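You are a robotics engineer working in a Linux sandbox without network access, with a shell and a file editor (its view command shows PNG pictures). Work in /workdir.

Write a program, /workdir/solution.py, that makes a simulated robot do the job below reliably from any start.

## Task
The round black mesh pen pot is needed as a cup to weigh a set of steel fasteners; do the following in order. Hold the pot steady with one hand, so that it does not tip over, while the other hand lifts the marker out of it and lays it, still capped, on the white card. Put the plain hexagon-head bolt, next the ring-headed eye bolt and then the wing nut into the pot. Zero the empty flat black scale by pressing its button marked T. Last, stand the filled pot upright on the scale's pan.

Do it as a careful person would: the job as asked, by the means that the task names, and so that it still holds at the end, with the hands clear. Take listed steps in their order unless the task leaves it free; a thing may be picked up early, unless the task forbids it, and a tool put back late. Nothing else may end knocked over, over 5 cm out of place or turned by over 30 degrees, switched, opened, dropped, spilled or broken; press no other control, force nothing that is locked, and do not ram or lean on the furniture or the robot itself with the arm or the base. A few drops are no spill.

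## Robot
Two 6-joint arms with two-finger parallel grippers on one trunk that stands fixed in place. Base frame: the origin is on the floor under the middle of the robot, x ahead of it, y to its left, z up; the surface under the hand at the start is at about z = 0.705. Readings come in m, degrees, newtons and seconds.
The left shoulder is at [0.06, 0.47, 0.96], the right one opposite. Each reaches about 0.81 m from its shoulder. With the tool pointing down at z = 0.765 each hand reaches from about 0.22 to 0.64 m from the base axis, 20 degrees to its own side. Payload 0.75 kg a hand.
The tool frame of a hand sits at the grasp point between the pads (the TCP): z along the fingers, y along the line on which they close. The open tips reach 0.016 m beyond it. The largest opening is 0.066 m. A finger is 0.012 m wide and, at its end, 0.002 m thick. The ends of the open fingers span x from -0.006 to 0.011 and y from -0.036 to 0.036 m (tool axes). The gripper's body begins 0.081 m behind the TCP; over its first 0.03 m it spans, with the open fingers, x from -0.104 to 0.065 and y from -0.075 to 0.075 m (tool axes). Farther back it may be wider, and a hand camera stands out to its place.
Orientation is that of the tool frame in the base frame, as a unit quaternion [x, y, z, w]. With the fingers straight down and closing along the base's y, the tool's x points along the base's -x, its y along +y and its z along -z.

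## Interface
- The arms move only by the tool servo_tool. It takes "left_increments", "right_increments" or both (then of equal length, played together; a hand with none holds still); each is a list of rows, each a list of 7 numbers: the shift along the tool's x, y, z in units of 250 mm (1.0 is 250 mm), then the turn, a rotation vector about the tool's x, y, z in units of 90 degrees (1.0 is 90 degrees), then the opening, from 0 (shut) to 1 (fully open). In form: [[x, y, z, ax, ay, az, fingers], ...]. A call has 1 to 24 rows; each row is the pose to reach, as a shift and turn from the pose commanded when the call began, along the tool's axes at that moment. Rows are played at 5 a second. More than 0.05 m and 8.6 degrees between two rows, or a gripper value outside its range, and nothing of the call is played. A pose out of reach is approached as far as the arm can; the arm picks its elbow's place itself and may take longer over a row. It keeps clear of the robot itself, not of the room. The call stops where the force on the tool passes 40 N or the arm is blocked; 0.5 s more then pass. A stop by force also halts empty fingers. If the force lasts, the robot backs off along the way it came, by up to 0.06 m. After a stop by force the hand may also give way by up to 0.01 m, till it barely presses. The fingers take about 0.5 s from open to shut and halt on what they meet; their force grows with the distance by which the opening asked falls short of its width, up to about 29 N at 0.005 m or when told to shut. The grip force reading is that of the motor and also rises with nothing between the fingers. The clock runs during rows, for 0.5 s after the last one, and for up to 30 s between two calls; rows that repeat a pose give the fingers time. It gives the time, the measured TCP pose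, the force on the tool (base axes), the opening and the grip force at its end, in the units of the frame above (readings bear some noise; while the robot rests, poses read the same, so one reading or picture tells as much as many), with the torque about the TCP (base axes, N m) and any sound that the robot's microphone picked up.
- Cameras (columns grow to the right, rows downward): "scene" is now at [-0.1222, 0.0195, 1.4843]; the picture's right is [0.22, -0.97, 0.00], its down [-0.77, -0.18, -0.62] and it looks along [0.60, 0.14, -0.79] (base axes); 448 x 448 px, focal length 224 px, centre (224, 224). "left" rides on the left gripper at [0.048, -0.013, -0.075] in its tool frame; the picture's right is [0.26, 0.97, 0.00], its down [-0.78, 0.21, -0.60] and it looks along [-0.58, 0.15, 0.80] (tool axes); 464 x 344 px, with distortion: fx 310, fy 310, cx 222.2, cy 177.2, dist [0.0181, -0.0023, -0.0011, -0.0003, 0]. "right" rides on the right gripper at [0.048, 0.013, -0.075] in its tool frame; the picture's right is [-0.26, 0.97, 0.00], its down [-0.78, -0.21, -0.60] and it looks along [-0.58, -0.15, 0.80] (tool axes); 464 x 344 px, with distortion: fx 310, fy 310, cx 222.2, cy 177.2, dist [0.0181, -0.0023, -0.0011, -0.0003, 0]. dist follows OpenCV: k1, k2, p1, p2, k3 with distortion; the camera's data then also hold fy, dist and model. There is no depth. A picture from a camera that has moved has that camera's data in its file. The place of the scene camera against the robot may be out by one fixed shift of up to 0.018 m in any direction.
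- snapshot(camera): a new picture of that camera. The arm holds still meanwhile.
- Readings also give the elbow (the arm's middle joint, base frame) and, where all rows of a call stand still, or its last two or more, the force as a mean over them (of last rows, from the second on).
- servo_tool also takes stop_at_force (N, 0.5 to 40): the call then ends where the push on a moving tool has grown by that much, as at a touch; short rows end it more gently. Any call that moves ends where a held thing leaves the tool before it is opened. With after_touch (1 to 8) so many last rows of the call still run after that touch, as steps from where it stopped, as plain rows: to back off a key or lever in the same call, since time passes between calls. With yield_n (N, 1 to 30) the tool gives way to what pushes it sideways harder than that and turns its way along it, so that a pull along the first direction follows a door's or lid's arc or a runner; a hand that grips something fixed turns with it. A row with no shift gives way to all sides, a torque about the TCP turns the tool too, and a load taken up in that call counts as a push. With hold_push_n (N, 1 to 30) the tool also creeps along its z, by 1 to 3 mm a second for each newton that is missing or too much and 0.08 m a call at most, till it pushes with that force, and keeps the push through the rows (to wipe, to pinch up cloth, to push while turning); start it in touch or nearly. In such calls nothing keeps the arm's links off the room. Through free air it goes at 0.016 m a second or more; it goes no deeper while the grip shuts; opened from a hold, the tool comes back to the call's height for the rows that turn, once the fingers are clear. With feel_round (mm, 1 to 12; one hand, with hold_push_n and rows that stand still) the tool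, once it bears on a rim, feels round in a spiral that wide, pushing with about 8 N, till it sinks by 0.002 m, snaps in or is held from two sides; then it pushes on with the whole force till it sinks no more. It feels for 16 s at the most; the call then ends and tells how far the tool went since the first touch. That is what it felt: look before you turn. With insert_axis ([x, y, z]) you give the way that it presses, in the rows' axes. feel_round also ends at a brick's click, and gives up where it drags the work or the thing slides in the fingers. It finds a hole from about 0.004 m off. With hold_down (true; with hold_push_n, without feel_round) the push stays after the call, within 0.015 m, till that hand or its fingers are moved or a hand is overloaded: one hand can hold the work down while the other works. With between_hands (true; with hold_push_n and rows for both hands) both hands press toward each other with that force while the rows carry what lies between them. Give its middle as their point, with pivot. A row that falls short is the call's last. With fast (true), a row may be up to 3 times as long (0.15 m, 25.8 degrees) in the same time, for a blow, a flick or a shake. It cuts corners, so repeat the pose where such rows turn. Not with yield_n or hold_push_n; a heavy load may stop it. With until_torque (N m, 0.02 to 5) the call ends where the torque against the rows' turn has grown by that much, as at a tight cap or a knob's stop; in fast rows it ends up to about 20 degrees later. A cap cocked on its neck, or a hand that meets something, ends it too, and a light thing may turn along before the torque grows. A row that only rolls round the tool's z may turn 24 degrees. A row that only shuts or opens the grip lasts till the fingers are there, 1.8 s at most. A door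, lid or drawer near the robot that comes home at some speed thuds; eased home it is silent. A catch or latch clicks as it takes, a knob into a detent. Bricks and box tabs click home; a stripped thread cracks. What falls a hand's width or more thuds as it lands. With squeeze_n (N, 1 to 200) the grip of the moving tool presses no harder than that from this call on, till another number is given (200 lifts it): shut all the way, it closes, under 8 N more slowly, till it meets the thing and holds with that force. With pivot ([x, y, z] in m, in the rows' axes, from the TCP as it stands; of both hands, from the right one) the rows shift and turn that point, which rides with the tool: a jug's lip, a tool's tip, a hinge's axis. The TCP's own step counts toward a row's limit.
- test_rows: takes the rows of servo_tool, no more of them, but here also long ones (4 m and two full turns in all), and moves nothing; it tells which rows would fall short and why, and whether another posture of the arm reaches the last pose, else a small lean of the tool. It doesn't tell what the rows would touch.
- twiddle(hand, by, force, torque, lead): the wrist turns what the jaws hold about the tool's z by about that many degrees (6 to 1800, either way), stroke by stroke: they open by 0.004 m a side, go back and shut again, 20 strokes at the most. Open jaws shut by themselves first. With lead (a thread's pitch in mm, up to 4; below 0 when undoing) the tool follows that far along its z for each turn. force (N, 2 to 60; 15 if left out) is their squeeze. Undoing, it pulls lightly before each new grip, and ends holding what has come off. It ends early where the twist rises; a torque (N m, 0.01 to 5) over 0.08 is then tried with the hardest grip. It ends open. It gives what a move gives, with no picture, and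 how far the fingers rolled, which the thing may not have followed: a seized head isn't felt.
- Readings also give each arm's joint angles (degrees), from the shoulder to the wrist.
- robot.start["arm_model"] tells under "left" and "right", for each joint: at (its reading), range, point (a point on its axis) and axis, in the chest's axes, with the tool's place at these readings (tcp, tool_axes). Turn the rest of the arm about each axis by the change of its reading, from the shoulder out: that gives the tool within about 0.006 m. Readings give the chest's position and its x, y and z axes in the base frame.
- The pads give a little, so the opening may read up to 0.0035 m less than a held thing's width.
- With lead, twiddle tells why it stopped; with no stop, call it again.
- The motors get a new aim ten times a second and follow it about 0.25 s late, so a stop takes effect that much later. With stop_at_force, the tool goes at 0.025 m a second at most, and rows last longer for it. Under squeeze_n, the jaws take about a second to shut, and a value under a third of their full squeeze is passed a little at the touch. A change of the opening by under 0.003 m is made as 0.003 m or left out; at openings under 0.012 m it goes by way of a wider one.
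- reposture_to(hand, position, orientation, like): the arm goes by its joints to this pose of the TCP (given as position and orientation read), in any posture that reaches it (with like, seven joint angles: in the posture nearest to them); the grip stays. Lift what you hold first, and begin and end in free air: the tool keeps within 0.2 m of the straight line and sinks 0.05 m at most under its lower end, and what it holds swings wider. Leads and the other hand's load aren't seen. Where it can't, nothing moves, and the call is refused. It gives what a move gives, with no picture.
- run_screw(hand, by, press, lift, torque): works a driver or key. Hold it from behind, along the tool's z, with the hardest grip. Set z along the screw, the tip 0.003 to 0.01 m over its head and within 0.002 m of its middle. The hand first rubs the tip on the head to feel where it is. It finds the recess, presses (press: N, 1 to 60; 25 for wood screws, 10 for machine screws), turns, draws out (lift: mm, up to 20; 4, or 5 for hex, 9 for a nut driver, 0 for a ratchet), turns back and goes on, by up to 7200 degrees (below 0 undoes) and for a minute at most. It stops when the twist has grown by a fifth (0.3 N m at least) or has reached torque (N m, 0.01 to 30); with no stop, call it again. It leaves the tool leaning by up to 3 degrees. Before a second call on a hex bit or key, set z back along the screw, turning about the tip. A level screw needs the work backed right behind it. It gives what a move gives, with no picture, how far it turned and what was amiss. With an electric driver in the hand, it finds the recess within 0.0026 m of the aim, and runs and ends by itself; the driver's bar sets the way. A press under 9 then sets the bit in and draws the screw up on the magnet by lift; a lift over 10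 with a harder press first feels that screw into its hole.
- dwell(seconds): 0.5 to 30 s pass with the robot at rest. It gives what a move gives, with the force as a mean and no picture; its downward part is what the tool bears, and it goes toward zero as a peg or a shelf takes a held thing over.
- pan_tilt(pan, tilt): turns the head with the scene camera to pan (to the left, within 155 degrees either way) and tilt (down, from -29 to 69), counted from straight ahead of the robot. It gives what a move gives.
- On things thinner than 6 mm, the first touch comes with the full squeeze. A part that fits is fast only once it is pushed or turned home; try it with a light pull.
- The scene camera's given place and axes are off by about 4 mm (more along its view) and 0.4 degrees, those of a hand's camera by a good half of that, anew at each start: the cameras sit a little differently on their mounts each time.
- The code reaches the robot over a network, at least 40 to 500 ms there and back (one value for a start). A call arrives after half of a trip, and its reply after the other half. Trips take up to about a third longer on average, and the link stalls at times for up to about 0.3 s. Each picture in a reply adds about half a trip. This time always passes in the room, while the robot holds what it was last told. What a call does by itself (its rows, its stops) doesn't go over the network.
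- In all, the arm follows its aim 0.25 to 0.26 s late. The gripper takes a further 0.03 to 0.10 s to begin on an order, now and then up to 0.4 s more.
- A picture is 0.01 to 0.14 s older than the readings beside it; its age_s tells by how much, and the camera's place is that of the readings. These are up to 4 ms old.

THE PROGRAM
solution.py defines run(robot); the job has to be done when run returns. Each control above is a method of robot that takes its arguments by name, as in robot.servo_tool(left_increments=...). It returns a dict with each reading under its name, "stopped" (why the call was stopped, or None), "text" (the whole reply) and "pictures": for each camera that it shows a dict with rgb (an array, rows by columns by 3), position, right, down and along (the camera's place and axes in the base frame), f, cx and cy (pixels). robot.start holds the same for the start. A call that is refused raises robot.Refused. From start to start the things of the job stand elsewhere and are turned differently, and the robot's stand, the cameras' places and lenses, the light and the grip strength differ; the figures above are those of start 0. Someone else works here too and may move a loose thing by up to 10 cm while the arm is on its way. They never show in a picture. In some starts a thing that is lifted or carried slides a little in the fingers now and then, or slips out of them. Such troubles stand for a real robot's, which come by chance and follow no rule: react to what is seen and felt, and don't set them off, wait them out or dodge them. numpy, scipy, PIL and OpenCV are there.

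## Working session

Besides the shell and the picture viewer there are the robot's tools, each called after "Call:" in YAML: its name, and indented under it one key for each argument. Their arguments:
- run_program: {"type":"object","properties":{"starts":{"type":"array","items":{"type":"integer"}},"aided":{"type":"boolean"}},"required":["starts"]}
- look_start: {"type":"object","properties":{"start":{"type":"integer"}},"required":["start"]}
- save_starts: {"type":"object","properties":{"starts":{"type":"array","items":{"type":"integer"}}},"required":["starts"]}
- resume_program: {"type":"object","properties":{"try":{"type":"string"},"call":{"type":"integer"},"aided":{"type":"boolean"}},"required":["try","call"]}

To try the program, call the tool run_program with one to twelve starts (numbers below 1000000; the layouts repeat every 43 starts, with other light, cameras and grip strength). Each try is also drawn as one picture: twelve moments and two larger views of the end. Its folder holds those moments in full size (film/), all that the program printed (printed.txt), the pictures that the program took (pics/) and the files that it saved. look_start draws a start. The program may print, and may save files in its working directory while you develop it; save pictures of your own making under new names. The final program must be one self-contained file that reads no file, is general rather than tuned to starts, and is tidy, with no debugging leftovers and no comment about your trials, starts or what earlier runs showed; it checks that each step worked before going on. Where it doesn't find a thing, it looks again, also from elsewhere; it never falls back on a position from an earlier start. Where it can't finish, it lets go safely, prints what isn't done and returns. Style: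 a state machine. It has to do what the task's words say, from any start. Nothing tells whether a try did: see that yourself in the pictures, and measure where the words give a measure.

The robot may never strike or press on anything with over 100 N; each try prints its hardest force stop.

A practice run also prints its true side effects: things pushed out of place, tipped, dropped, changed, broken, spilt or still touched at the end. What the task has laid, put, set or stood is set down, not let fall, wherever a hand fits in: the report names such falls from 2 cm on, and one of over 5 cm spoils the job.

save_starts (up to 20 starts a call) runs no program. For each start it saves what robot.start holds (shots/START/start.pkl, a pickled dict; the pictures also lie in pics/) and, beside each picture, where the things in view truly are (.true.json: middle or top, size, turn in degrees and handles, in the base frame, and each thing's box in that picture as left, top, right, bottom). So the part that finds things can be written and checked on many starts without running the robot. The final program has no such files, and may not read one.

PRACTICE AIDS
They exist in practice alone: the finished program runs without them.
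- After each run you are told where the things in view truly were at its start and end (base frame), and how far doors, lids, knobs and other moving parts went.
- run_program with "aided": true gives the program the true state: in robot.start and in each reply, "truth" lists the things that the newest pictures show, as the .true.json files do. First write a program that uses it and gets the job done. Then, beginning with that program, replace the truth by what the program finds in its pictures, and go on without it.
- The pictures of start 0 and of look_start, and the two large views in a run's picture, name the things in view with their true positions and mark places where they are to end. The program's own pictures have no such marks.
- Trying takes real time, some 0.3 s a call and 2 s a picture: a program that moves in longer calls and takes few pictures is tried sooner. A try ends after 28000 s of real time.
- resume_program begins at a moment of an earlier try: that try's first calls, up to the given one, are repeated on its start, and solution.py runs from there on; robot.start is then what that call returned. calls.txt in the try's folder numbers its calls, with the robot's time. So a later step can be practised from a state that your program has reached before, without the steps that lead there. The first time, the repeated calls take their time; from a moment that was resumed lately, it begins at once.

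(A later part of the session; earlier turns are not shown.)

Call:
run_program:
  starts: [325,326,327,328,329,330,331,332,333,334,335,336]

```text
start 325: the program ran to its end; ended at 479 s after 213 calls; force stops 0; side effects: none; picture: runs/028_start325/film.png
truly, at the start (base frame, m): pen pot middle [0.5, -0.1, 0.754], turned -90.0 degrees; test card middle [0.26, 0.009, 0.706], turned -114.0 degrees; eye bolt middle [0.39, -0.368, 0.709], turned -154.0 degrees; wing nut middle [0.655, -0.178, 0.715], turned 109.0 degrees; parts scale tare button middle [0.384, 0.075, 0.724], slid to -0.0 (shut 0.0, open 0.002); parts scale pan top [0.488, 0.13, 0.723], turned -90.0 degrees; parts scale middle [0.47, 0.13, 0.714], turned -90.0 degrees; scanner power key middle [0.548, -0.361, 0.775], slid to -0.0 (shut 0.0, open 0.002); scanner scan key middle [0.588, -0.361, 0.775], slid to -0.0 (shut 0.0, open 0.002)
truly, at the end (base frame, m): pen pot middle [0.485, 0.12, 0.772], turned -93.0 degrees; marker middle [0.258, 0.006, 0.716], turned -25.0 degrees; test card middle [0.26, 0.009, 0.706], turned -114.0 degrees; parts scale tare button middle [0.384, 0.075, 0.724], slid to -0.0 (shut 0.0, open 0.002); parts scale pan top [0.488, 0.13, 0.723], turned -90.0 degrees
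truly, parts that move: parts scale tare button slides from 0 (shut) to 2 (open) mm: -0 at the start, -0 to 2 on the way, -0 at the end; scanner power key slides from 0 (shut) to 2 (open) mm: -0 at the start, -0 to -0 on the way, -0 at the end; scanner scan key slides from 0 (shut) to 2 (open) mm: -0 at the start, -0 to -0 on the way, -0 at the end; laptop space key slides from 0 (shut) to 2 (open) mm: -0 at the start, -0 to -0 on the way, -0 at the end; laptop lid turns from 0 (shut) to 110 (open) degrees: 110.2 at the start, 110.2 to 110.2 on the way, 110.2 at the end; battery latch turns from 0 (shut) to 90 (open) degrees: 0 at the start, 0 to 0 on the way, 0 at the end; laptop enter key slides from 0 (shut) to 2 (open) mm: -0 at the start, -0 to -0 on the way, -0 at the end; laptop power key slides from 0 (shut) to 2 (open) mm: -0 at the start, -0 to -0 on the way, -0 at the end
The job is done.
calls 214 pics 47 cpu 56 moves 0

start 326: the program ran to its end; ended at 562 s after 250 calls; force stops 0; side effects: none; picture: runs/028_start326/film.png
truly, at the start (base frame, m): pen pot middle [0.45, 0.05, 0.754], turned -90.0 degrees; marker middle [0.439, 0.05, 0.768], turned -180.0 degrees; test card middle [0.223, 0.089, 0.706], turned -66.0 degrees; bolt middle [0.287, -0.049, 0.714], turned -125.0 degrees; eye bolt middle [0.401, -0.064, 0.709], turned 128.0 degrees; wing nut middle [0.688, 0.188, 0.715], turned -41.0 degrees; parts scale pan top [0.438, 0.28, 0.723], turned -90.0 degrees; marker cap middle [0.419, 0.05, 0.816], turned -180.0 degrees; parts scale middle [0.42, 0.28, 0.714], turned -90.0 degrees; scanner power key middle [0.498, -0.211, 0.775], slid to -0.0 (shut 0.0, open 0.002); scanner scan key middle [0.538, -0.211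, 0.775], slid to -0.0 (shut 0.0, open 0.002)
truly, at the end (base frame, m): pen pot middle [0.436, 0.279, 0.772], turned -93.0 degrees; marker middle [0.22, 0.1, 0.716], turned 38.0 degrees; test card middle [0.224, 0.091, 0.706], turned -67.0 degrees; parts scale pan top [0.438, 0.28, 0.723], turned -90.0 degrees; parts scale middle [0.42, 0.28, 0.714], turned -90.0 degrees; scanner power key middle [0.498, -0.211, 0.775], slid to -0.0 (shut 0.0, open 0.002); lens shutter middle [0.607, -0.376, 0.742], slid to 0.0 (shut 0.0, open 0.034)
truly, parts that move: scanner power key slides from 0 (shut) to 2 (open) mm: -0 at the start, -0 to -0 on the way, -0 at the end; scanner scan key slides from 0 (shut) to 2 (open) mm: -0 at the start, -0 to -0 on the way, -0 at the end; parts scale tare button slides from 0 (shut) to 2 (open) mm: -0 at the start, -0 to 2 on the way, -0 at the end; laptop space key slides from 0 (shut) to 2 (open) mm: -0 at the start, -0 to -0 on the way, -0 at the end; laptop lid turns from 0 (shut) to 110 (open) degrees: 110.2 at the start, 110.2 to 110.3 on the way, 110.3 at the end; laptop power key slides from 0 (shut) to 2 (open) mm: -0 at the start, -0 to -0 on the way, -0 at the end; battery latch turns from 0 (shut) to 90 (open) degrees: 0 at the start, 0 to 0 on the way, 0 at the end; lens shutter slides from 0 (shut) to 34 (open) mm: 0 at the start, 0 to 0 on the way, 0 at the end
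INSERT_FASTENER: the pot is not seen in its place
The job is done.
calls 251 pics 50 cpu 77 moves 0

start 327: the program ran to its end; ended at 530 s after 236 calls; force stops 0; side effects: none; picture: runs/028_start327/film.png
truly, at the start (base frame, m): pen pot middle [0.495, 0.071, 0.754], turned -45.0 degrees; test card middle [0.309, -0.074, 0.706], turned -102.0 degrees; bolt middle [0.412, -0.135, 0.714], turned -155.0 degrees; eye bolt middle [0.548, -0.125, 0.709], turned 76.0 degrees; wing nut middle [0.513, 0.23, 0.715], turned 112.0 degrees; parts scale pan top [0.324, 0.225, 0.723], turned -45.0 degrees; marker cap middle [0.473, 0.049, 0.816], turned -135.0 degrees; parts scale middle [0.311, 0.212, 0.714], turned -45.0 degrees; laptop enter key middle [0.483, 0.496, 0.738], slid to -0.0 (shut 0.0, open 0.002)
truly, at the end (base frame, m): pen pot middle [0.325, 0.224, 0.772], turned -41.0 degrees; marker middle [0.302, -0.054, 0.716], turned 173.0 degrees; test card middle [0.311, -0.072, 0.706], turned -103.0 degrees; bolt middle [0.338, 0.217, 0.755], turned -50.0 degrees; eye bolt middle [0.324, 0.225, 0.753], turned 47.0 degrees; wing nut middle [0.315, 0.236, 0.737], turned -161.0 degrees; parts scale tare button middle [0.289, 0.112, 0.724], slid to -0.0 (shut 0.0, open 0.002); parts scale pan top [0.324, 0.225, 0.723], turned -45.0 degrees; laptop space key middle [0.355, 0.561, 0.738], slid to -0.0 (shut 0.0, open 0.002); laptop middle [0.386, 0.553, 0.725], turned -42.0 degrees; laptop lid middle [0.533, 0.671, 0.872], turned to 110.2 degrees (shut 0.0, open 110.0); parts scale middle [0.311, 0.212, 0.714], turned -45.0 degrees
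truly, parts that move: laptop enter key slides from 0 (shut) to 2 (open) mm: -0 at the start, -0 to -0 on the way, -0 at the end; laptop space key slides from 0 (shut) to 2 (open) mm: -0 at the start, -0 to -0 on the way, -0 at the end; laptop lid turns from 0 (shut) to 110 (open) degrees: 110.2 at the start, 110.2 to 110.2 on the way, 110.2 at the end; parts scale tare button slides from 0 (shut) to 2 (open) mm: -0 at the start, -0 to 2 on the way, -0 at the end; scanner power key slides from 0 (shut) to 2 (open) mm: -0 at the start, -0 to -0 on the way, -0 at the end; scanner scan key slides from 0 (shut) to 2 (open) mm: -0 at the start, -0 to -0 on the way, -0 at the end; battery latch turns from 0 (shut) to 90 (open) degrees: 0 at the start, 0 to 0 on the way, 0 at the end; laptop power key slides from 0 (shut) to 2 (open) mm: -0 at the start, -0 to -0 on the way, -0 at the end
INSERT_FASTENER: the pot is not seen in its place
The job is done.
calls 237 pics 48 cpu 62 moves 0

start 328: the program ran to its end; ended at 593 s after 251 calls; force stops 0; side effects: none; picture: runs/028_start328/film.png
truly, at the start (base frame, m): pen pot middle [0.5, 0.1, 0.754], turned -90.0 degrees; test card middle [0.375, 0.12, 0.706], turned -63.0 degrees; bolt middle [0.247, 0.018, 0.714], turned 125.0 degrees; eye bolt middle [0.544, -0.013, 0.709], turned 40.0 degrees; wing nut middle [0.595, 0.089, 0.715], turned 139.0 degrees; parts scale tare button middle [0.384, 0.275, 0.724], slid to -0.0 (shut 0.0, open 0.002); parts scale pan top [0.488, 0.33, 0.723], turned -90.0 degrees; marker cap middle [0.469, 0.1, 0.816], turned -180.0 degrees; scanner power key middle [0.548, -0.161, 0.775], slid to -0.0 (shut 0.0, open 0.002); scanner scan key middle [0.588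, -0.161, 0.775], slid to -0.0 (shut 0.0, open 0.002); parts scale middle [0.47, 0.33, 0.714], turned -90.0 degrees; red scanner panel middle [0.67, -0.201, 0.755], turned -90.0 degrees
truly, at the end (base frame, m): pen pot middle [0.489, 0.328, 0.772], turned -92.0 degrees; marker middle [0.374, 0.126, 0.716], turned 12.0 degrees; test card middle [0.375, 0.122, 0.706], turned -63.0 degrees; parts scale pan top [0.488, 0.33, 0.723], turned -90.0 degrees; parts scale middle [0.47, 0.33, 0.714], turned -90.0 degrees
truly, parts that move: parts scale tare button slides from 0 (shut) to 2 (open) mm: -0 at the start, -0 to 2 on the way, -0 at the end; scanner power key slides from 0 (shut) to 2 (open) mm: -0 at the start, -0 to -0 on the way, -0 at the end; scanner scan key slides from 0 (shut) to 2 (open) mm: -0 at the start, -0 to -0 on the way, -0 at the end; laptop space key slides from 0 (shut) to 2 (open) mm: -0 at the start, -0 to -0 on the way, -0 at the end; laptop lid turns from 0 (shut) to 110 (open) degrees: 110.2 at the start, 110.2 to 110.2 on the way, 110.2 at the end; battery latch turns from 0 (shut) to 90 (open) degrees: 0 at the start, 0 to 0 on the way, 0 at the end; laptop power key slides from 0 (shut) to 2 (open) mm: -0 at the start, -0 to -0 on the way, -0 at the end
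The job is done.
calls 252 pics 47 cpu 87 moves 1

start 329: the program ran to its end; ended at 601 s after 262 calls; force stops 0; side effects: none; picture: runs/028_start329/film.png
truly, at the start (base frame, m): pen pot middle [0.495, 0.071, 0.754], turned -45.0 degrees; marker middle [0.487, 0.063, 0.768], turned -135.0 degrees; test card middle [0.262, -0.005, 0.706], turned -35.0 degrees; bolt middle [0.531, -0.135, 0.714], turned -122.0 degrees; eye bolt middle [0.545, -0.028, 0.709], turned 111.0 degrees; wing nut middle [0.581, 0.113, 0.715], turned 159.0 degrees; parts scale pan top [0.324, 0.225, 0.723], turned -45.0 degrees; marker cap middle [0.473, 0.049, 0.816], turned -135.0 degrees; parts scale middle [0.311, 0.212, 0.714], turned -45.0 degrees; scanner power key middle [0.713, -0.08, 0.775], slid to -0.0 (shut 0.0, open 0.002)
truly, at the end (base frame, m): pen pot middle [0.325, 0.224, 0.772], turned -52.0 degrees; marker middle [0.252, -0.011, 0.716], turned -120.0 degrees; test card middle [0.261, -0.008, 0.706], turned -35.0 degrees; bolt middle [0.312, 0.227, 0.733], turned 92.0 degrees; eye bolt middle [0.323, 0.224, 0.763], turned -72.0 degrees; wing nut middle [0.339, 0.242, 0.737], turned -56.0 degrees; parts scale tare button middle [0.289, 0.112, 0.724], slid to -0.0 (shut 0.0, open 0.002); parts scale pan top [0.324, 0.225, 0.723], turned -45.0 degrees; laptop space key middle [0.355, 0.561, 0.738], slid to -0.0 (shut 0.0, open 0.002); laptop middle [0.386, 0.553, 0.725], turned -42.0 degrees; laptop lid middle [0.533, 0.671, 0.872], turned to 110.2 degrees (shut 0.0, open 110.0); parts scale middle [0.311, 0.212, 0.714], turned -45.0 degrees
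truly, parts that move: scanner power key slides from 0 (shut) to 2 (open) mm: -0 at the start, -0 to -0 on the way, -0 at the end; laptop space key slides from 0 (shut) to 2 (open) mm: -0 at the start, -0 to -0 on the way, -0 at the end; laptop enter key slides from 0 (shut) to 2 (open) mm: -0 at the start, -0 to -0 on the way, -0 at the end; laptop lid turns from 0 (shut) to 110 (open) degrees: 110.2 at the start, 110.2 to 110.2 on the way, 110.2 at the end; parts scale tare button slides from 0 (shut) to 2 (open) mm: -0 at the start, -0 to 2 on the way, -0 at the end; scanner scan key slides from 0 (shut) to 2 (open) mm: -0 at the start, -0 to -0 on the way, -0 at the end; battery latch turns from 0 (shut) to 90 (open) degrees: 0 at the start, 0 to 0 on the way, 0 at the end; laptop power key slides from 0 (shut) to 2 (open) mm: -0 at the start, -0 to -0 on the way, -0 at the end
The job is done.
calls 263 pics 49 cpu 66 moves 1

start 330: the program ran to its end; ended at 418 s after 184 calls; force stops 0; side effects: none; picture: runs/028_start330/film.png
truly, at the start (base frame, m): pen pot middle [0.5, 0.05, 0.754], turned -90.0 degrees; test card middle [0.299, -0.013, 0.706], turned -35.0 degrees; bolt middle [0.409, -0.201, 0.714], turned 1.0 degrees; eye bolt middle [0.433, -0.116, 0.709], turned -139.0 degrees; wing nut middle [0.674, 0.158, 0.715], turned 167.0 degrees; parts scale tare button middle [0.384, 0.225, 0.724], slid to -0.0 (shut 0.0, open 0.002); parts scale pan top [0.488, 0.28, 0.723], turned -90.0 degrees; marker cap middle [0.469, 0.05, 0.816], turned -180.0 degrees; parts scale middle [0.47, 0.28, 0.714], turned -90.0 degrees; scanner power key middle [0.548, -0.211, 0.775], slid to -0.0 (shut 0.0, open 0.002); scanner scan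 key middle [0.588, -0.211, 0.775], slid to -0.0 (shut 0.0, open 0.002)
truly, at the end (base frame, m): pen pot middle [0.507, 0.05, 0.754], turned -89.0 degrees; marker middle [0.297, -0.005, 0.716], turned 56.0 degrees; test card middle [0.301, -0.01, 0.706], turned -35.0 degrees; wing nut middle [0.683, 0.144, 0.715], turned -151.0 degrees; parts scale pan top [0.488, 0.28, 0.723], turned -90.0 degrees; parts scale middle [0.47, 0.28, 0.714], turned -90.0 degrees; scanner power key middle [0.548, -0.211, 0.775], slid to -0.0 (shut 0.0, open 0.002)
truly, parts that move: parts scale tare button slides from 0 (shut) to 2 (open) mm: -0 at the start, -0 to -0 on the way, -0 at the end; scanner power key slides from 0 (shut) to 2 (open) mm: -0 at the start, -0 to -0 on the way, -0 at the end; scanner scan key slides from 0 (shut) to 2 (open) mm: -0 at the start, -0 to -0 on the way, -0 at the end; laptop space key slides from 0 (shut) to 2 (open) mm: -0 at the start, -0 to -0 on the way, -0 at the end; laptop lid turns from 0 (shut) to 110 (open) degrees: 110.2 at the start, 110.2 to 110.2 on the way, 110.2 at the end; laptop power key slides from 0 (shut) to 2 (open) mm: -0 at the start, -0 to -0 on the way, -0 at the end
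PICK_FASTENER: the left arm has stopped: stopped in row 4 (left hand): the held thing left the tool; the commanded pose is now the measured one
PICK_FASTENER: neither hand can bring the wing nut to the pot
PICK_FASTENER: neither hand can bring the wing nut to the pot
PICK_FASTENER: neither hand can bring the wing nut to the pot
PICK_FASTENER: neither hand can bring the wing nut to the pot
PICK_FASTENER: neither hand can bring the wing nut to the pot
PICK_FASTENER: neither hand can bring the wing nut to the pot
PICK_FASTENER: neither hand can bring the wing nut to the pot
PICK_FASTENER: neither hand can bring the wing nut to the pot
Not done: the wing nut is not in the pot; the scale is not zeroed; the pot is not on the scale
calls 185 pics 42 cpu 57 moves 0

start 331: the program ran to its end; ended at 524 s after 232 calls; force stops 0; side effects: none; picture: runs/028_start331/film.png
truly, at the start (base frame, m): pen pot middle [0.45, -0.05, 0.754], turned -90.0 degrees; marker middle [0.439, -0.05, 0.768], turned -180.0 degrees; test card middle [0.348, -0.009, 0.706], turned -95.0 degrees; eye bolt middle [0.384, -0.284, 0.709], turned -59.0 degrees; wing nut middle [0.471, 0.042, 0.715], turned -32.0 degrees; parts scale tare button middle [0.334, 0.125, 0.724], slid to -0.0 (shut 0.0, open 0.002); parts scale pan top [0.438, 0.18, 0.723], turned -90.0 degrees; marker cap middle [0.419, -0.05, 0.816], turned -180.0 degrees; parts scale middle [0.42, 0.18, 0.714], turned -90.0 degrees; scanner power key middle [0.498, -0.311, 0.775], slid to -0.0 (shut 0.0, open 0.002); scanner scan key middle [0.538, -0.311, 0.775], slid to -0.0 (shut 0.0, open 0.002)
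truly, at the end (base frame, m): pen pot middle [0.441, 0.175, 0.772], turned -91.0 degrees; marker middle [0.352, -0.02, 0.716], turned -5.0 degrees; test card middle [0.35, -0.011, 0.706], turned -95.0 degrees; bolt middle [0.437, 0.176, 0.735], turned -23.0 degrees; eye bolt middle [0.443, 0.169, 0.756], turned 16.0 degrees; wing nut middle [0.437, 0.145, 0.737], turned 172.0 degrees; parts scale tare button middle [0.334, 0.125, 0.724], slid to -0.0 (shut 0.0, open 0.002); parts scale pan top [0.438, 0.18, 0.723], turned -90.0 degrees; lens shutter middle [0.607, -0.476, 0.742], slid to 0.0 (shut 0.0, open 0.034); parts scale middle [0.42, 0.18, 0.714], turned -90.0 degrees; red scanner panel middle [0.62, -0.351, 0.755], turned -90.0 degrees
truly, parts that move: parts scale tare button slides from 0 (shut) to 2 (open) mm: -0 at the start, -0 to 2 on the way, -0 at the end; scanner power key slides from 0 (shut) to 2 (open) mm: -0 at the start, -0 to -0 on the way, -0 at the end; scanner scan key slides from 0 (shut) to 2 (open) mm: -0 at the start, -0 to -0 on the way, -0 at the end; laptop space key slides from 0 (shut) to 2 (open) mm: -0 at the start, -0 to -0 on the way, -0 at the end; battery latch turns from 0 (shut) to 90 (open) degrees: 0 at the start, 0 to 0 on the way, 0 at the end; laptop lid turns from 0 (shut) to 110 (open) degrees: 110.2 at the start, 110.2 to 110.2 on the way, 110.2 at the end; laptop enter key slides from 0 (shut) to 2 (open) mm: -0 at the start, -0 to -0 on the way, -0 at the end; lens shutter slides from 0 (shut) to 34 (open) mm: 0 at the start, 0 to 0 on the way, 0 at the end
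The job is done.
calls 233 pics 44 cpu 57 moves 0

start 332: the program ran to its end; ended at 682 s after 261 calls; force stops 0; side effects: none; picture: runs/028_start332/film.png
truly, at the start (base frame, m): pen pot middle [0.5, 0.1, 0.754], turned -90.0 degrees; marker middle [0.489, 0.1, 0.768], turned -180.0 degrees; test card middle [0.328, 0.176, 0.706], turned 12.0 degrees; bolt middle [0.44, 0.0, 0.714], turned 157.0 degrees; eye bolt middle [0.366, -0.105, 0.709], turned -35.0 degrees; wing nut middle [0.55, 0.203, 0.715], turned -167.0 degrees; parts scale tare button middle [0.384, 0.275, 0.724], slid to -0.0 (shut 0.0, open 0.002); parts scale pan top [0.488, 0.33, 0.723], turned -90.0 degrees; marker cap middle [0.469, 0.1, 0.816], turned -180.0 degrees; scanner power key middle [0.548, -0.161, 0.775], slid to -0.0 (shut 0.0, open 0.002); scanner scan key middle [0.588, -0.161, 0.775], slid to -0.0 (shut 0.0, open 0.002)
truly, at the end (base frame, m): pen pot middle [0.488, 0.326, 0.772], turned -85.0 degrees; marker middle [0.339, 0.174, 0.716], turned -53.0 degrees; test card middle [0.329, 0.172, 0.706], turned 12.0 degrees; parts scale tare button middle [0.384, 0.275, 0.724], slid to -0.0 (shut 0.0, open 0.002); parts scale pan top [0.488, 0.33, 0.723], turned -90.0 degrees; parts scale middle [0.47, 0.33, 0.714], turned -90.0 degrees; marker cap middle [0.297, 0.143, 0.717], turned -53.0 degrees
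truly, parts that move: parts scale tare button slides from 0 (shut) to 2 (open) mm: -0 at the start, -0 to 2 on the way, -0 at the end; scanner power key slides from 0 (shut) to 2 (open) mm: -0 at the start, -0 to -0 on the way, -0 at the end; scanner scan key slides from 0 (shut) to 2 (open) mm: -0 at the start, -0 to -0 on the way, -0 at the end; laptop space key slides from 0 (shut) to 2 (open) mm: -0 at the start, -0 to -0 on the way, -0 at the end; laptop lid turns from 0 (shut) to 110 (open) degrees: 110.2 at the start, 110.2 to 110.2 on the way, 110.2 at the end; battery latch turns from 0 (shut) to 90 (open) degrees: 0 at the start, 0 to 0 on the way, 0 at the end; laptop enter key slides from 0 (shut) to 2 (open) mm: -0 at the start, -0 to -0 on the way, -0 at the end
INSERT_FASTENER: the pot is not seen in its place
The job is done.
calls 262 pics 51 cpu 80 moves 1

start 333: the program ran to its end; ended at 558 s after 237 calls; force stops 0; side effects: none; picture: runs/028_start333/film.png
truly, at the start (base frame, m): pen pot middle [0.495, 0.071, 0.754], turned -45.0 degrees; marker middle [0.487, 0.063, 0.768], turned -135.0 degrees; test card middle [0.32, -0.107, 0.706], turned 128.0 degrees; bolt middle [0.552, -0.139, 0.714], turned 150.0 degrees; eye bolt middle [0.461, -0.059, 0.709], turned 19.0 degrees; wing nut middle [0.479, 0.251, 0.715], turned -166.0 degrees; parts scale pan top [0.324, 0.225, 0.723], turned -45.0 degrees; marker cap middle [0.473, 0.049, 0.816], turned -135.0 degrees; parts scale middle [0.311, 0.212, 0.714], turned -45.0 degrees; laptop enter key middle [0.482, 0.497, 0.738], slid to -0.0 (shut 0.0, open 0.002)
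truly, at the end (base frame, m): pen pot middle [0.325, 0.225, 0.772], turned -40.0 degrees; marker middle [0.308, -0.101, 0.716], turned -140.0 degrees; test card middle [0.32, -0.107, 0.706], turned 127.0 degrees; bolt middle [0.327, 0.232, 0.736], turned 24.0 degrees; eye bolt middle [0.326, 0.224, 0.754], turned 74.0 degrees; wing nut middle [0.308, 0.207, 0.739], turned -31.0 degrees; parts scale tare button middle [0.289, 0.113, 0.724], slid to -0.0 (shut 0.0, open 0.002); parts scale pan top [0.324, 0.225, 0.723], turned -45.0 degrees; laptop space key middle [0.355, 0.561, 0.738], slid to -0.0 (shut 0.0, open 0.002); laptop middle [0.385, 0.553, 0.725], turned -42.0 degrees; laptop lid middle [0.533, 0.671, 0.872], turned to 110.2 degrees (shut 0.0, open 110.0); parts scale middle [0.311, 0.212, 0.714], turned -45.0 degrees
truly, parts that move: laptop enter key slides from 0 (shut) to 2 (open) mm: -0 at the start, -0 to -0 on the way, -0 at the end; laptop space key slides from 0 (shut) to 2 (open) mm: -0 at the start, -0 to -0 on the way, -0 at the end; laptop lid turns from 0 (shut) to 110 (open) degrees: 110.2 at the start, 110.2 to 110.2 on the way, 110.2 at the end; parts scale tare button slides from 0 (shut) to 2 (open) mm: -0 at the start, -0 to 2 on the way, -0 at the end; scanner power key slides from 0 (shut) to 2 (open) mm: -0 at the start, -0 to -0 on the way, -0 at the end; scanner scan key slides from 0 (shut) to 2 (open) mm: -0 at the start, -0 to -0 on the way, -0 at the end; battery latch turns from 0 (shut) to 90 (open) degrees: 0 at the start, 0 to 0 on the way, 0 at the end; laptop power key slides from 0 (shut) to 2 (open) mm: -0 at the start, -0 to -0 on the way, -0 at the end
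The job is done.
calls 238 pics 48 cpu 52 moves 0

start 334: the program ran to its end; ended at 671 s after 285 calls; force stops 0; side effects: none; picture: runs/028_start334/film.png
truly, at the start (base frame, m): pen pot middle [0.45, 0.05, 0.754], turned -90.0 degrees; marker middle [0.439, 0.05, 0.768], turned -180.0 degrees; test card middle [0.255, 0.103, 0.706], turned -123.0 degrees; eye bolt middle [0.484, -0.049, 0.709], turned 62.0 degrees; wing nut middle [0.593, 0.126, 0.715], turned -79.0 degrees; parts scale pan top [0.438, 0.28, 0.723], turned -90.0 degrees; marker cap middle [0.419, 0.05, 0.816], turned -180.0 degrees; scanner power key middle [0.498, -0.211, 0.775], slid to -0.0 (shut 0.0, open 0.002); scanner scan key middle [0.538, -0.211, 0.775], slid to -0.0 (shut 0.0, open 0.002); parts scale middle [0.42, 0.28, 0.714], turned -90.0 degrees; battery latch middle [0.705, -0.206, 0.811], turned to 0.0 degrees (shut 0.0, open 90.0); red scanner panel middle [0.62, -0.251, 0.755], turned -90.0 degrees; laptop enter key middle [0.742, 0.36, 0.738], slid to -0.0 (shut 0.0, open 0.002); laptop space key middle [0.698, 0.496, 0.738], slid to -0.0 (shut 0.0, open 0.002); laptop middle [0.714, 0.468, 0.725], turned -87.0 degrees; battery pack middle [0.725, -0.206, 0.789], turned -90.0 degrees
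truly, at the end (base frame, m): pen pot middle [0.435, 0.281, 0.772], turned -105.0 degrees; marker middle [0.254, 0.097, 0.716], turned -34.0 degrees; test card middle [0.255, 0.103, 0.706], turned -123.0 degrees; parts scale tare button middle [0.334, 0.225, 0.724], slid to -0.0 (shut 0.0, open 0.002); parts scale middle [0.42, 0.28, 0.714], turned -90.0 degrees; scanner power key middle [0.498, -0.211, 0.775], slid to -0.0 (shut 0.0, open 0.002); lens shutter middle [0.607, -0.376, 0.742], slid to 0.0 (shut 0.0, open 0.034); marker cap middle [0.281, 0.14, 0.717], turned -34.0 degrees
truly, parts that move: scanner power key slides from 0 (shut) to 2 (open) mm: -0 at the start, -0 to -0 on the way, -0 at the end; scanner scan key slides from 0 (shut) to 2 (open) mm: -0 at the start, -0 to -0 on the way, -0 at the end; battery latch turns from 0 (shut) to 90 (open) degrees: 0 at the start, 0 to 0 on the way, 0 at the end; laptop enter key slides from 0 (shut) to 2 (open) mm: -0 at the start, -0 to -0 on the way, -0 at the end; laptop space key slides from 0 (shut) to 2 (open) mm: -0 at the start, -0 to -0 on the way, -0 at the end; parts scale tare button slides from 0 (shut) to 2 (open) mm: -0 at the start, -0 to 2 on the way, -0 at the end; laptop lid turns from 0 (shut) to 110 (open) degrees: 110.2 at the start, 110.2 to 110.2 on the way, 110.2 at the end; laptop power key slides from 0 (shut) to 2 (open) mm: -0 at the start, -0 to -0 on the way, -0 at the end
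The job is done.
calls 286 pics 56 cpu 75 moves 1

start 335: the program ran to its end; ended at 639 s after 293 calls; force stops 0; side effects: none; picture: runs/028_start335/film.png
truly, at the start (base frame, m): pen pot middle [0.4, 0.0, 0.754], turned -90.0 degrees; marker middle [0.389, 0.0, 0.768], turned -180.0 degrees; test card middle [0.249, 0.018, 0.706], turned 74.0 degrees; bolt middle [0.343, -0.145, 0.714], turned 49.0 degrees; eye bolt middle [0.449, -0.115, 0.709], turned -154.0 degrees; wing nut middle [0.62, 0.089, 0.715], turned 165.0 degrees; parts scale pan top [0.388, 0.23, 0.723], turned -90.0 degrees; marker cap middle [0.369, 0.0, 0.816], turned -180.0 degrees; scanner scan key middle [0.488, -0.261, 0.775], slid to -0.0 (shut 0.0, open 0.002); parts scale middle [0.37, 0.23, 0.714], turned -90.0 degrees; battery latch middle [0.655, -0.256, 0.811], turned to 0.0 degrees (shut 0.0, open 90.0); red scanner panel middle [0.57, -0.301, 0.755], turned -90.0 degrees; battery pack middle [0.675, -0.256, 0.789], turned -90.0 degrees
truly, at the end (base frame, m): pen pot middle [0.382, 0.23, 0.772], turned -100.0 degrees; marker middle [0.248, 0.014, 0.716], turned -16.0 degrees; test card middle [0.252, 0.016, 0.706], turned 73.0 degrees; parts scale tare button middle [0.284, 0.175, 0.724], slid to -0.0 (shut 0.0, open 0.002); parts scale pan top [0.388, 0.23, 0.723], turned -90.0 degrees; scanner power key middle [0.448, -0.261, 0.775], slid to -0.0 (shut 0.0, open 0.002); scanner scan key middle [0.488, -0.261, 0.775], slid to -0.0 (shut 0.0, open 0.002); parts scale middle [0.37, 0.23, 0.714], turned -90.0 degrees; lens shutter middle [0.557, -0.426, 0.742], slid to 0.0 (shut 0.0, open 0.034); red scanner panel middle [0.57, -0.301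, 0.755], turned -90.0 degrees
truly, parts that move: scanner scan key slides from 0 (shut) to 2 (open) mm: -0 at the start, -0 to -0 on the way, -0 at the end; battery latch turns from 0 (shut) to 90 (open) degrees: 0 at the start, 0 to 0 on the way, 0 at the end; parts scale tare button slides from 0 (shut) to 2 (open) mm: -0 at the start, -0 to 2 on the way, -0 at the end; laptop space key slides from 0 (shut) to 2 (open) mm: -0 at the start, -0 to -0 on the way, -0 at the end; laptop lid turns from 0 (shut) to 110 (open) degrees: 110.2 at the start, 110.2 to 110.2 on the way, 110.2 at the end; laptop enter key slides from 0 (shut) to 2 (open) mm: -0 at the start, -0 to -0 on the way, -0 at the end; laptop power key slides from 0 (shut) to 2 (open) mm: -0 at the start, -0 to -0 on the way, -0 at the end; scanner power key slides from 0 (shut) to 2 (open) mm: -0 at the start, -0 to -0 on the way, -0 at the end
TAKE_MARKER: the left hand has no way to take the marker beside the other hand
INSERT_FASTENER: the right arm has stopped: stopped in row 8 (right hand): the held thing left the tool; the commanded pose is now the measured one
INSERT_FASTENER: the pot is not seen in its place
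The job is done.
calls 294 pics 61 cpu 87 moves 0

start 336: the program ran to its end; ended at 539 s after 238 calls; force stops 0; side effects: none; picture: runs/028_start336/film.png
truly, at the start (base frame, m): pen pot middle [0.495, 0.071, 0.754], turned -45.0 degrees; marker middle [0.487, 0.063, 0.768], turned -135.0 degrees; test card middle [0.252, -0.018, 0.706], turned 49.0 degrees; bolt middle [0.429, -0.074, 0.714], turned -174.0 degrees; eye bolt middle [0.524, -0.128, 0.709], turned 27.0 degrees; wing nut middle [0.513, 0.278, 0.715], turned -169.0 degrees; parts scale pan top [0.324, 0.225, 0.723], turned -45.0 degrees; marker cap middle [0.473, 0.049, 0.816], turned -135.0 degrees; parts scale middle [0.311, 0.212, 0.714], turned -45.0 degrees; scanner power key middle [0.714, -0.08, 0.775], slid to -0.0 (shut 0.0, open 0.002)
truly, at the end (base frame, m): pen pot middle [0.319, 0.225, 0.772], turned -43.0 degrees; marker middle [0.237, -0.016, 0.716], turned -173.0 degrees; test card middle [0.252, -0.018, 0.706], turned 48.0 degrees; bolt middle [0.342, 0.213, 0.755], turned 26.0 degrees; eye bolt middle [0.322, 0.232, 0.759], turned 3.0 degrees; wing nut middle [0.29, 0.216, 0.737], turned 109.0 degrees; parts scale tare button middle [0.289, 0.112, 0.724], slid to -0.0 (shut 0.0, open 0.002); parts scale pan top [0.324, 0.225, 0.723], turned -45.0 degrees; laptop space key middle [0.355, 0.561, 0.738], slid to -0.0 (shut 0.0, open 0.002); laptop middle [0.385, 0.553, 0.725], turned -42.0 degrees; laptop enter key middle [0.482, 0.497, 0.738], slid to -0.0 (shut 0.0, open 0.002); laptop lid middle [0.533, 0.671, 0.872], turned to 110.2 degrees (shut 0.0, open 110.0); parts scale middle [0.311, 0.212, 0.714], turned -45.0 degrees
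truly, parts that move: scanner power key slides from 0 (shut) to 2 (open) mm: -0 at the start, -0 to -0 on the way, -0 at the end; laptop space key slides from 0 (shut) to 2 (open) mm: -0 at the start, -0 to -0 on the way, -0 at the end; laptop lid turns from 0 (shut) to 110 (open) degrees: 110.2 at the start, 110.2 to 110.2 on the way, 110.2 at the end; laptop enter key slides from 0 (shut) to 2 (open) mm: -0 at the start, -0 to -0 on the way, -0 at the end; parts scale tare button slides from 0 (shut) to 2 (open) mm: -0 at the start, -0 to 2 on the way, -0 at the end; scanner scan key slides from 0 (shut) to 2 (open) mm: -0 at the start, -0 to -0 on the way, -0 at the end; battery latch turns from 0 (shut) to 90 (open) degrees: 0 at the start, 0 to 0 on the way, 0 at the end; laptop power key slides from 0 (shut) to 2 (open) mm: -0 at the start, -0 to -0 on the way, -0 at the end
The job is done.
calls 239 pics 47 cpu 57 moves 0
```

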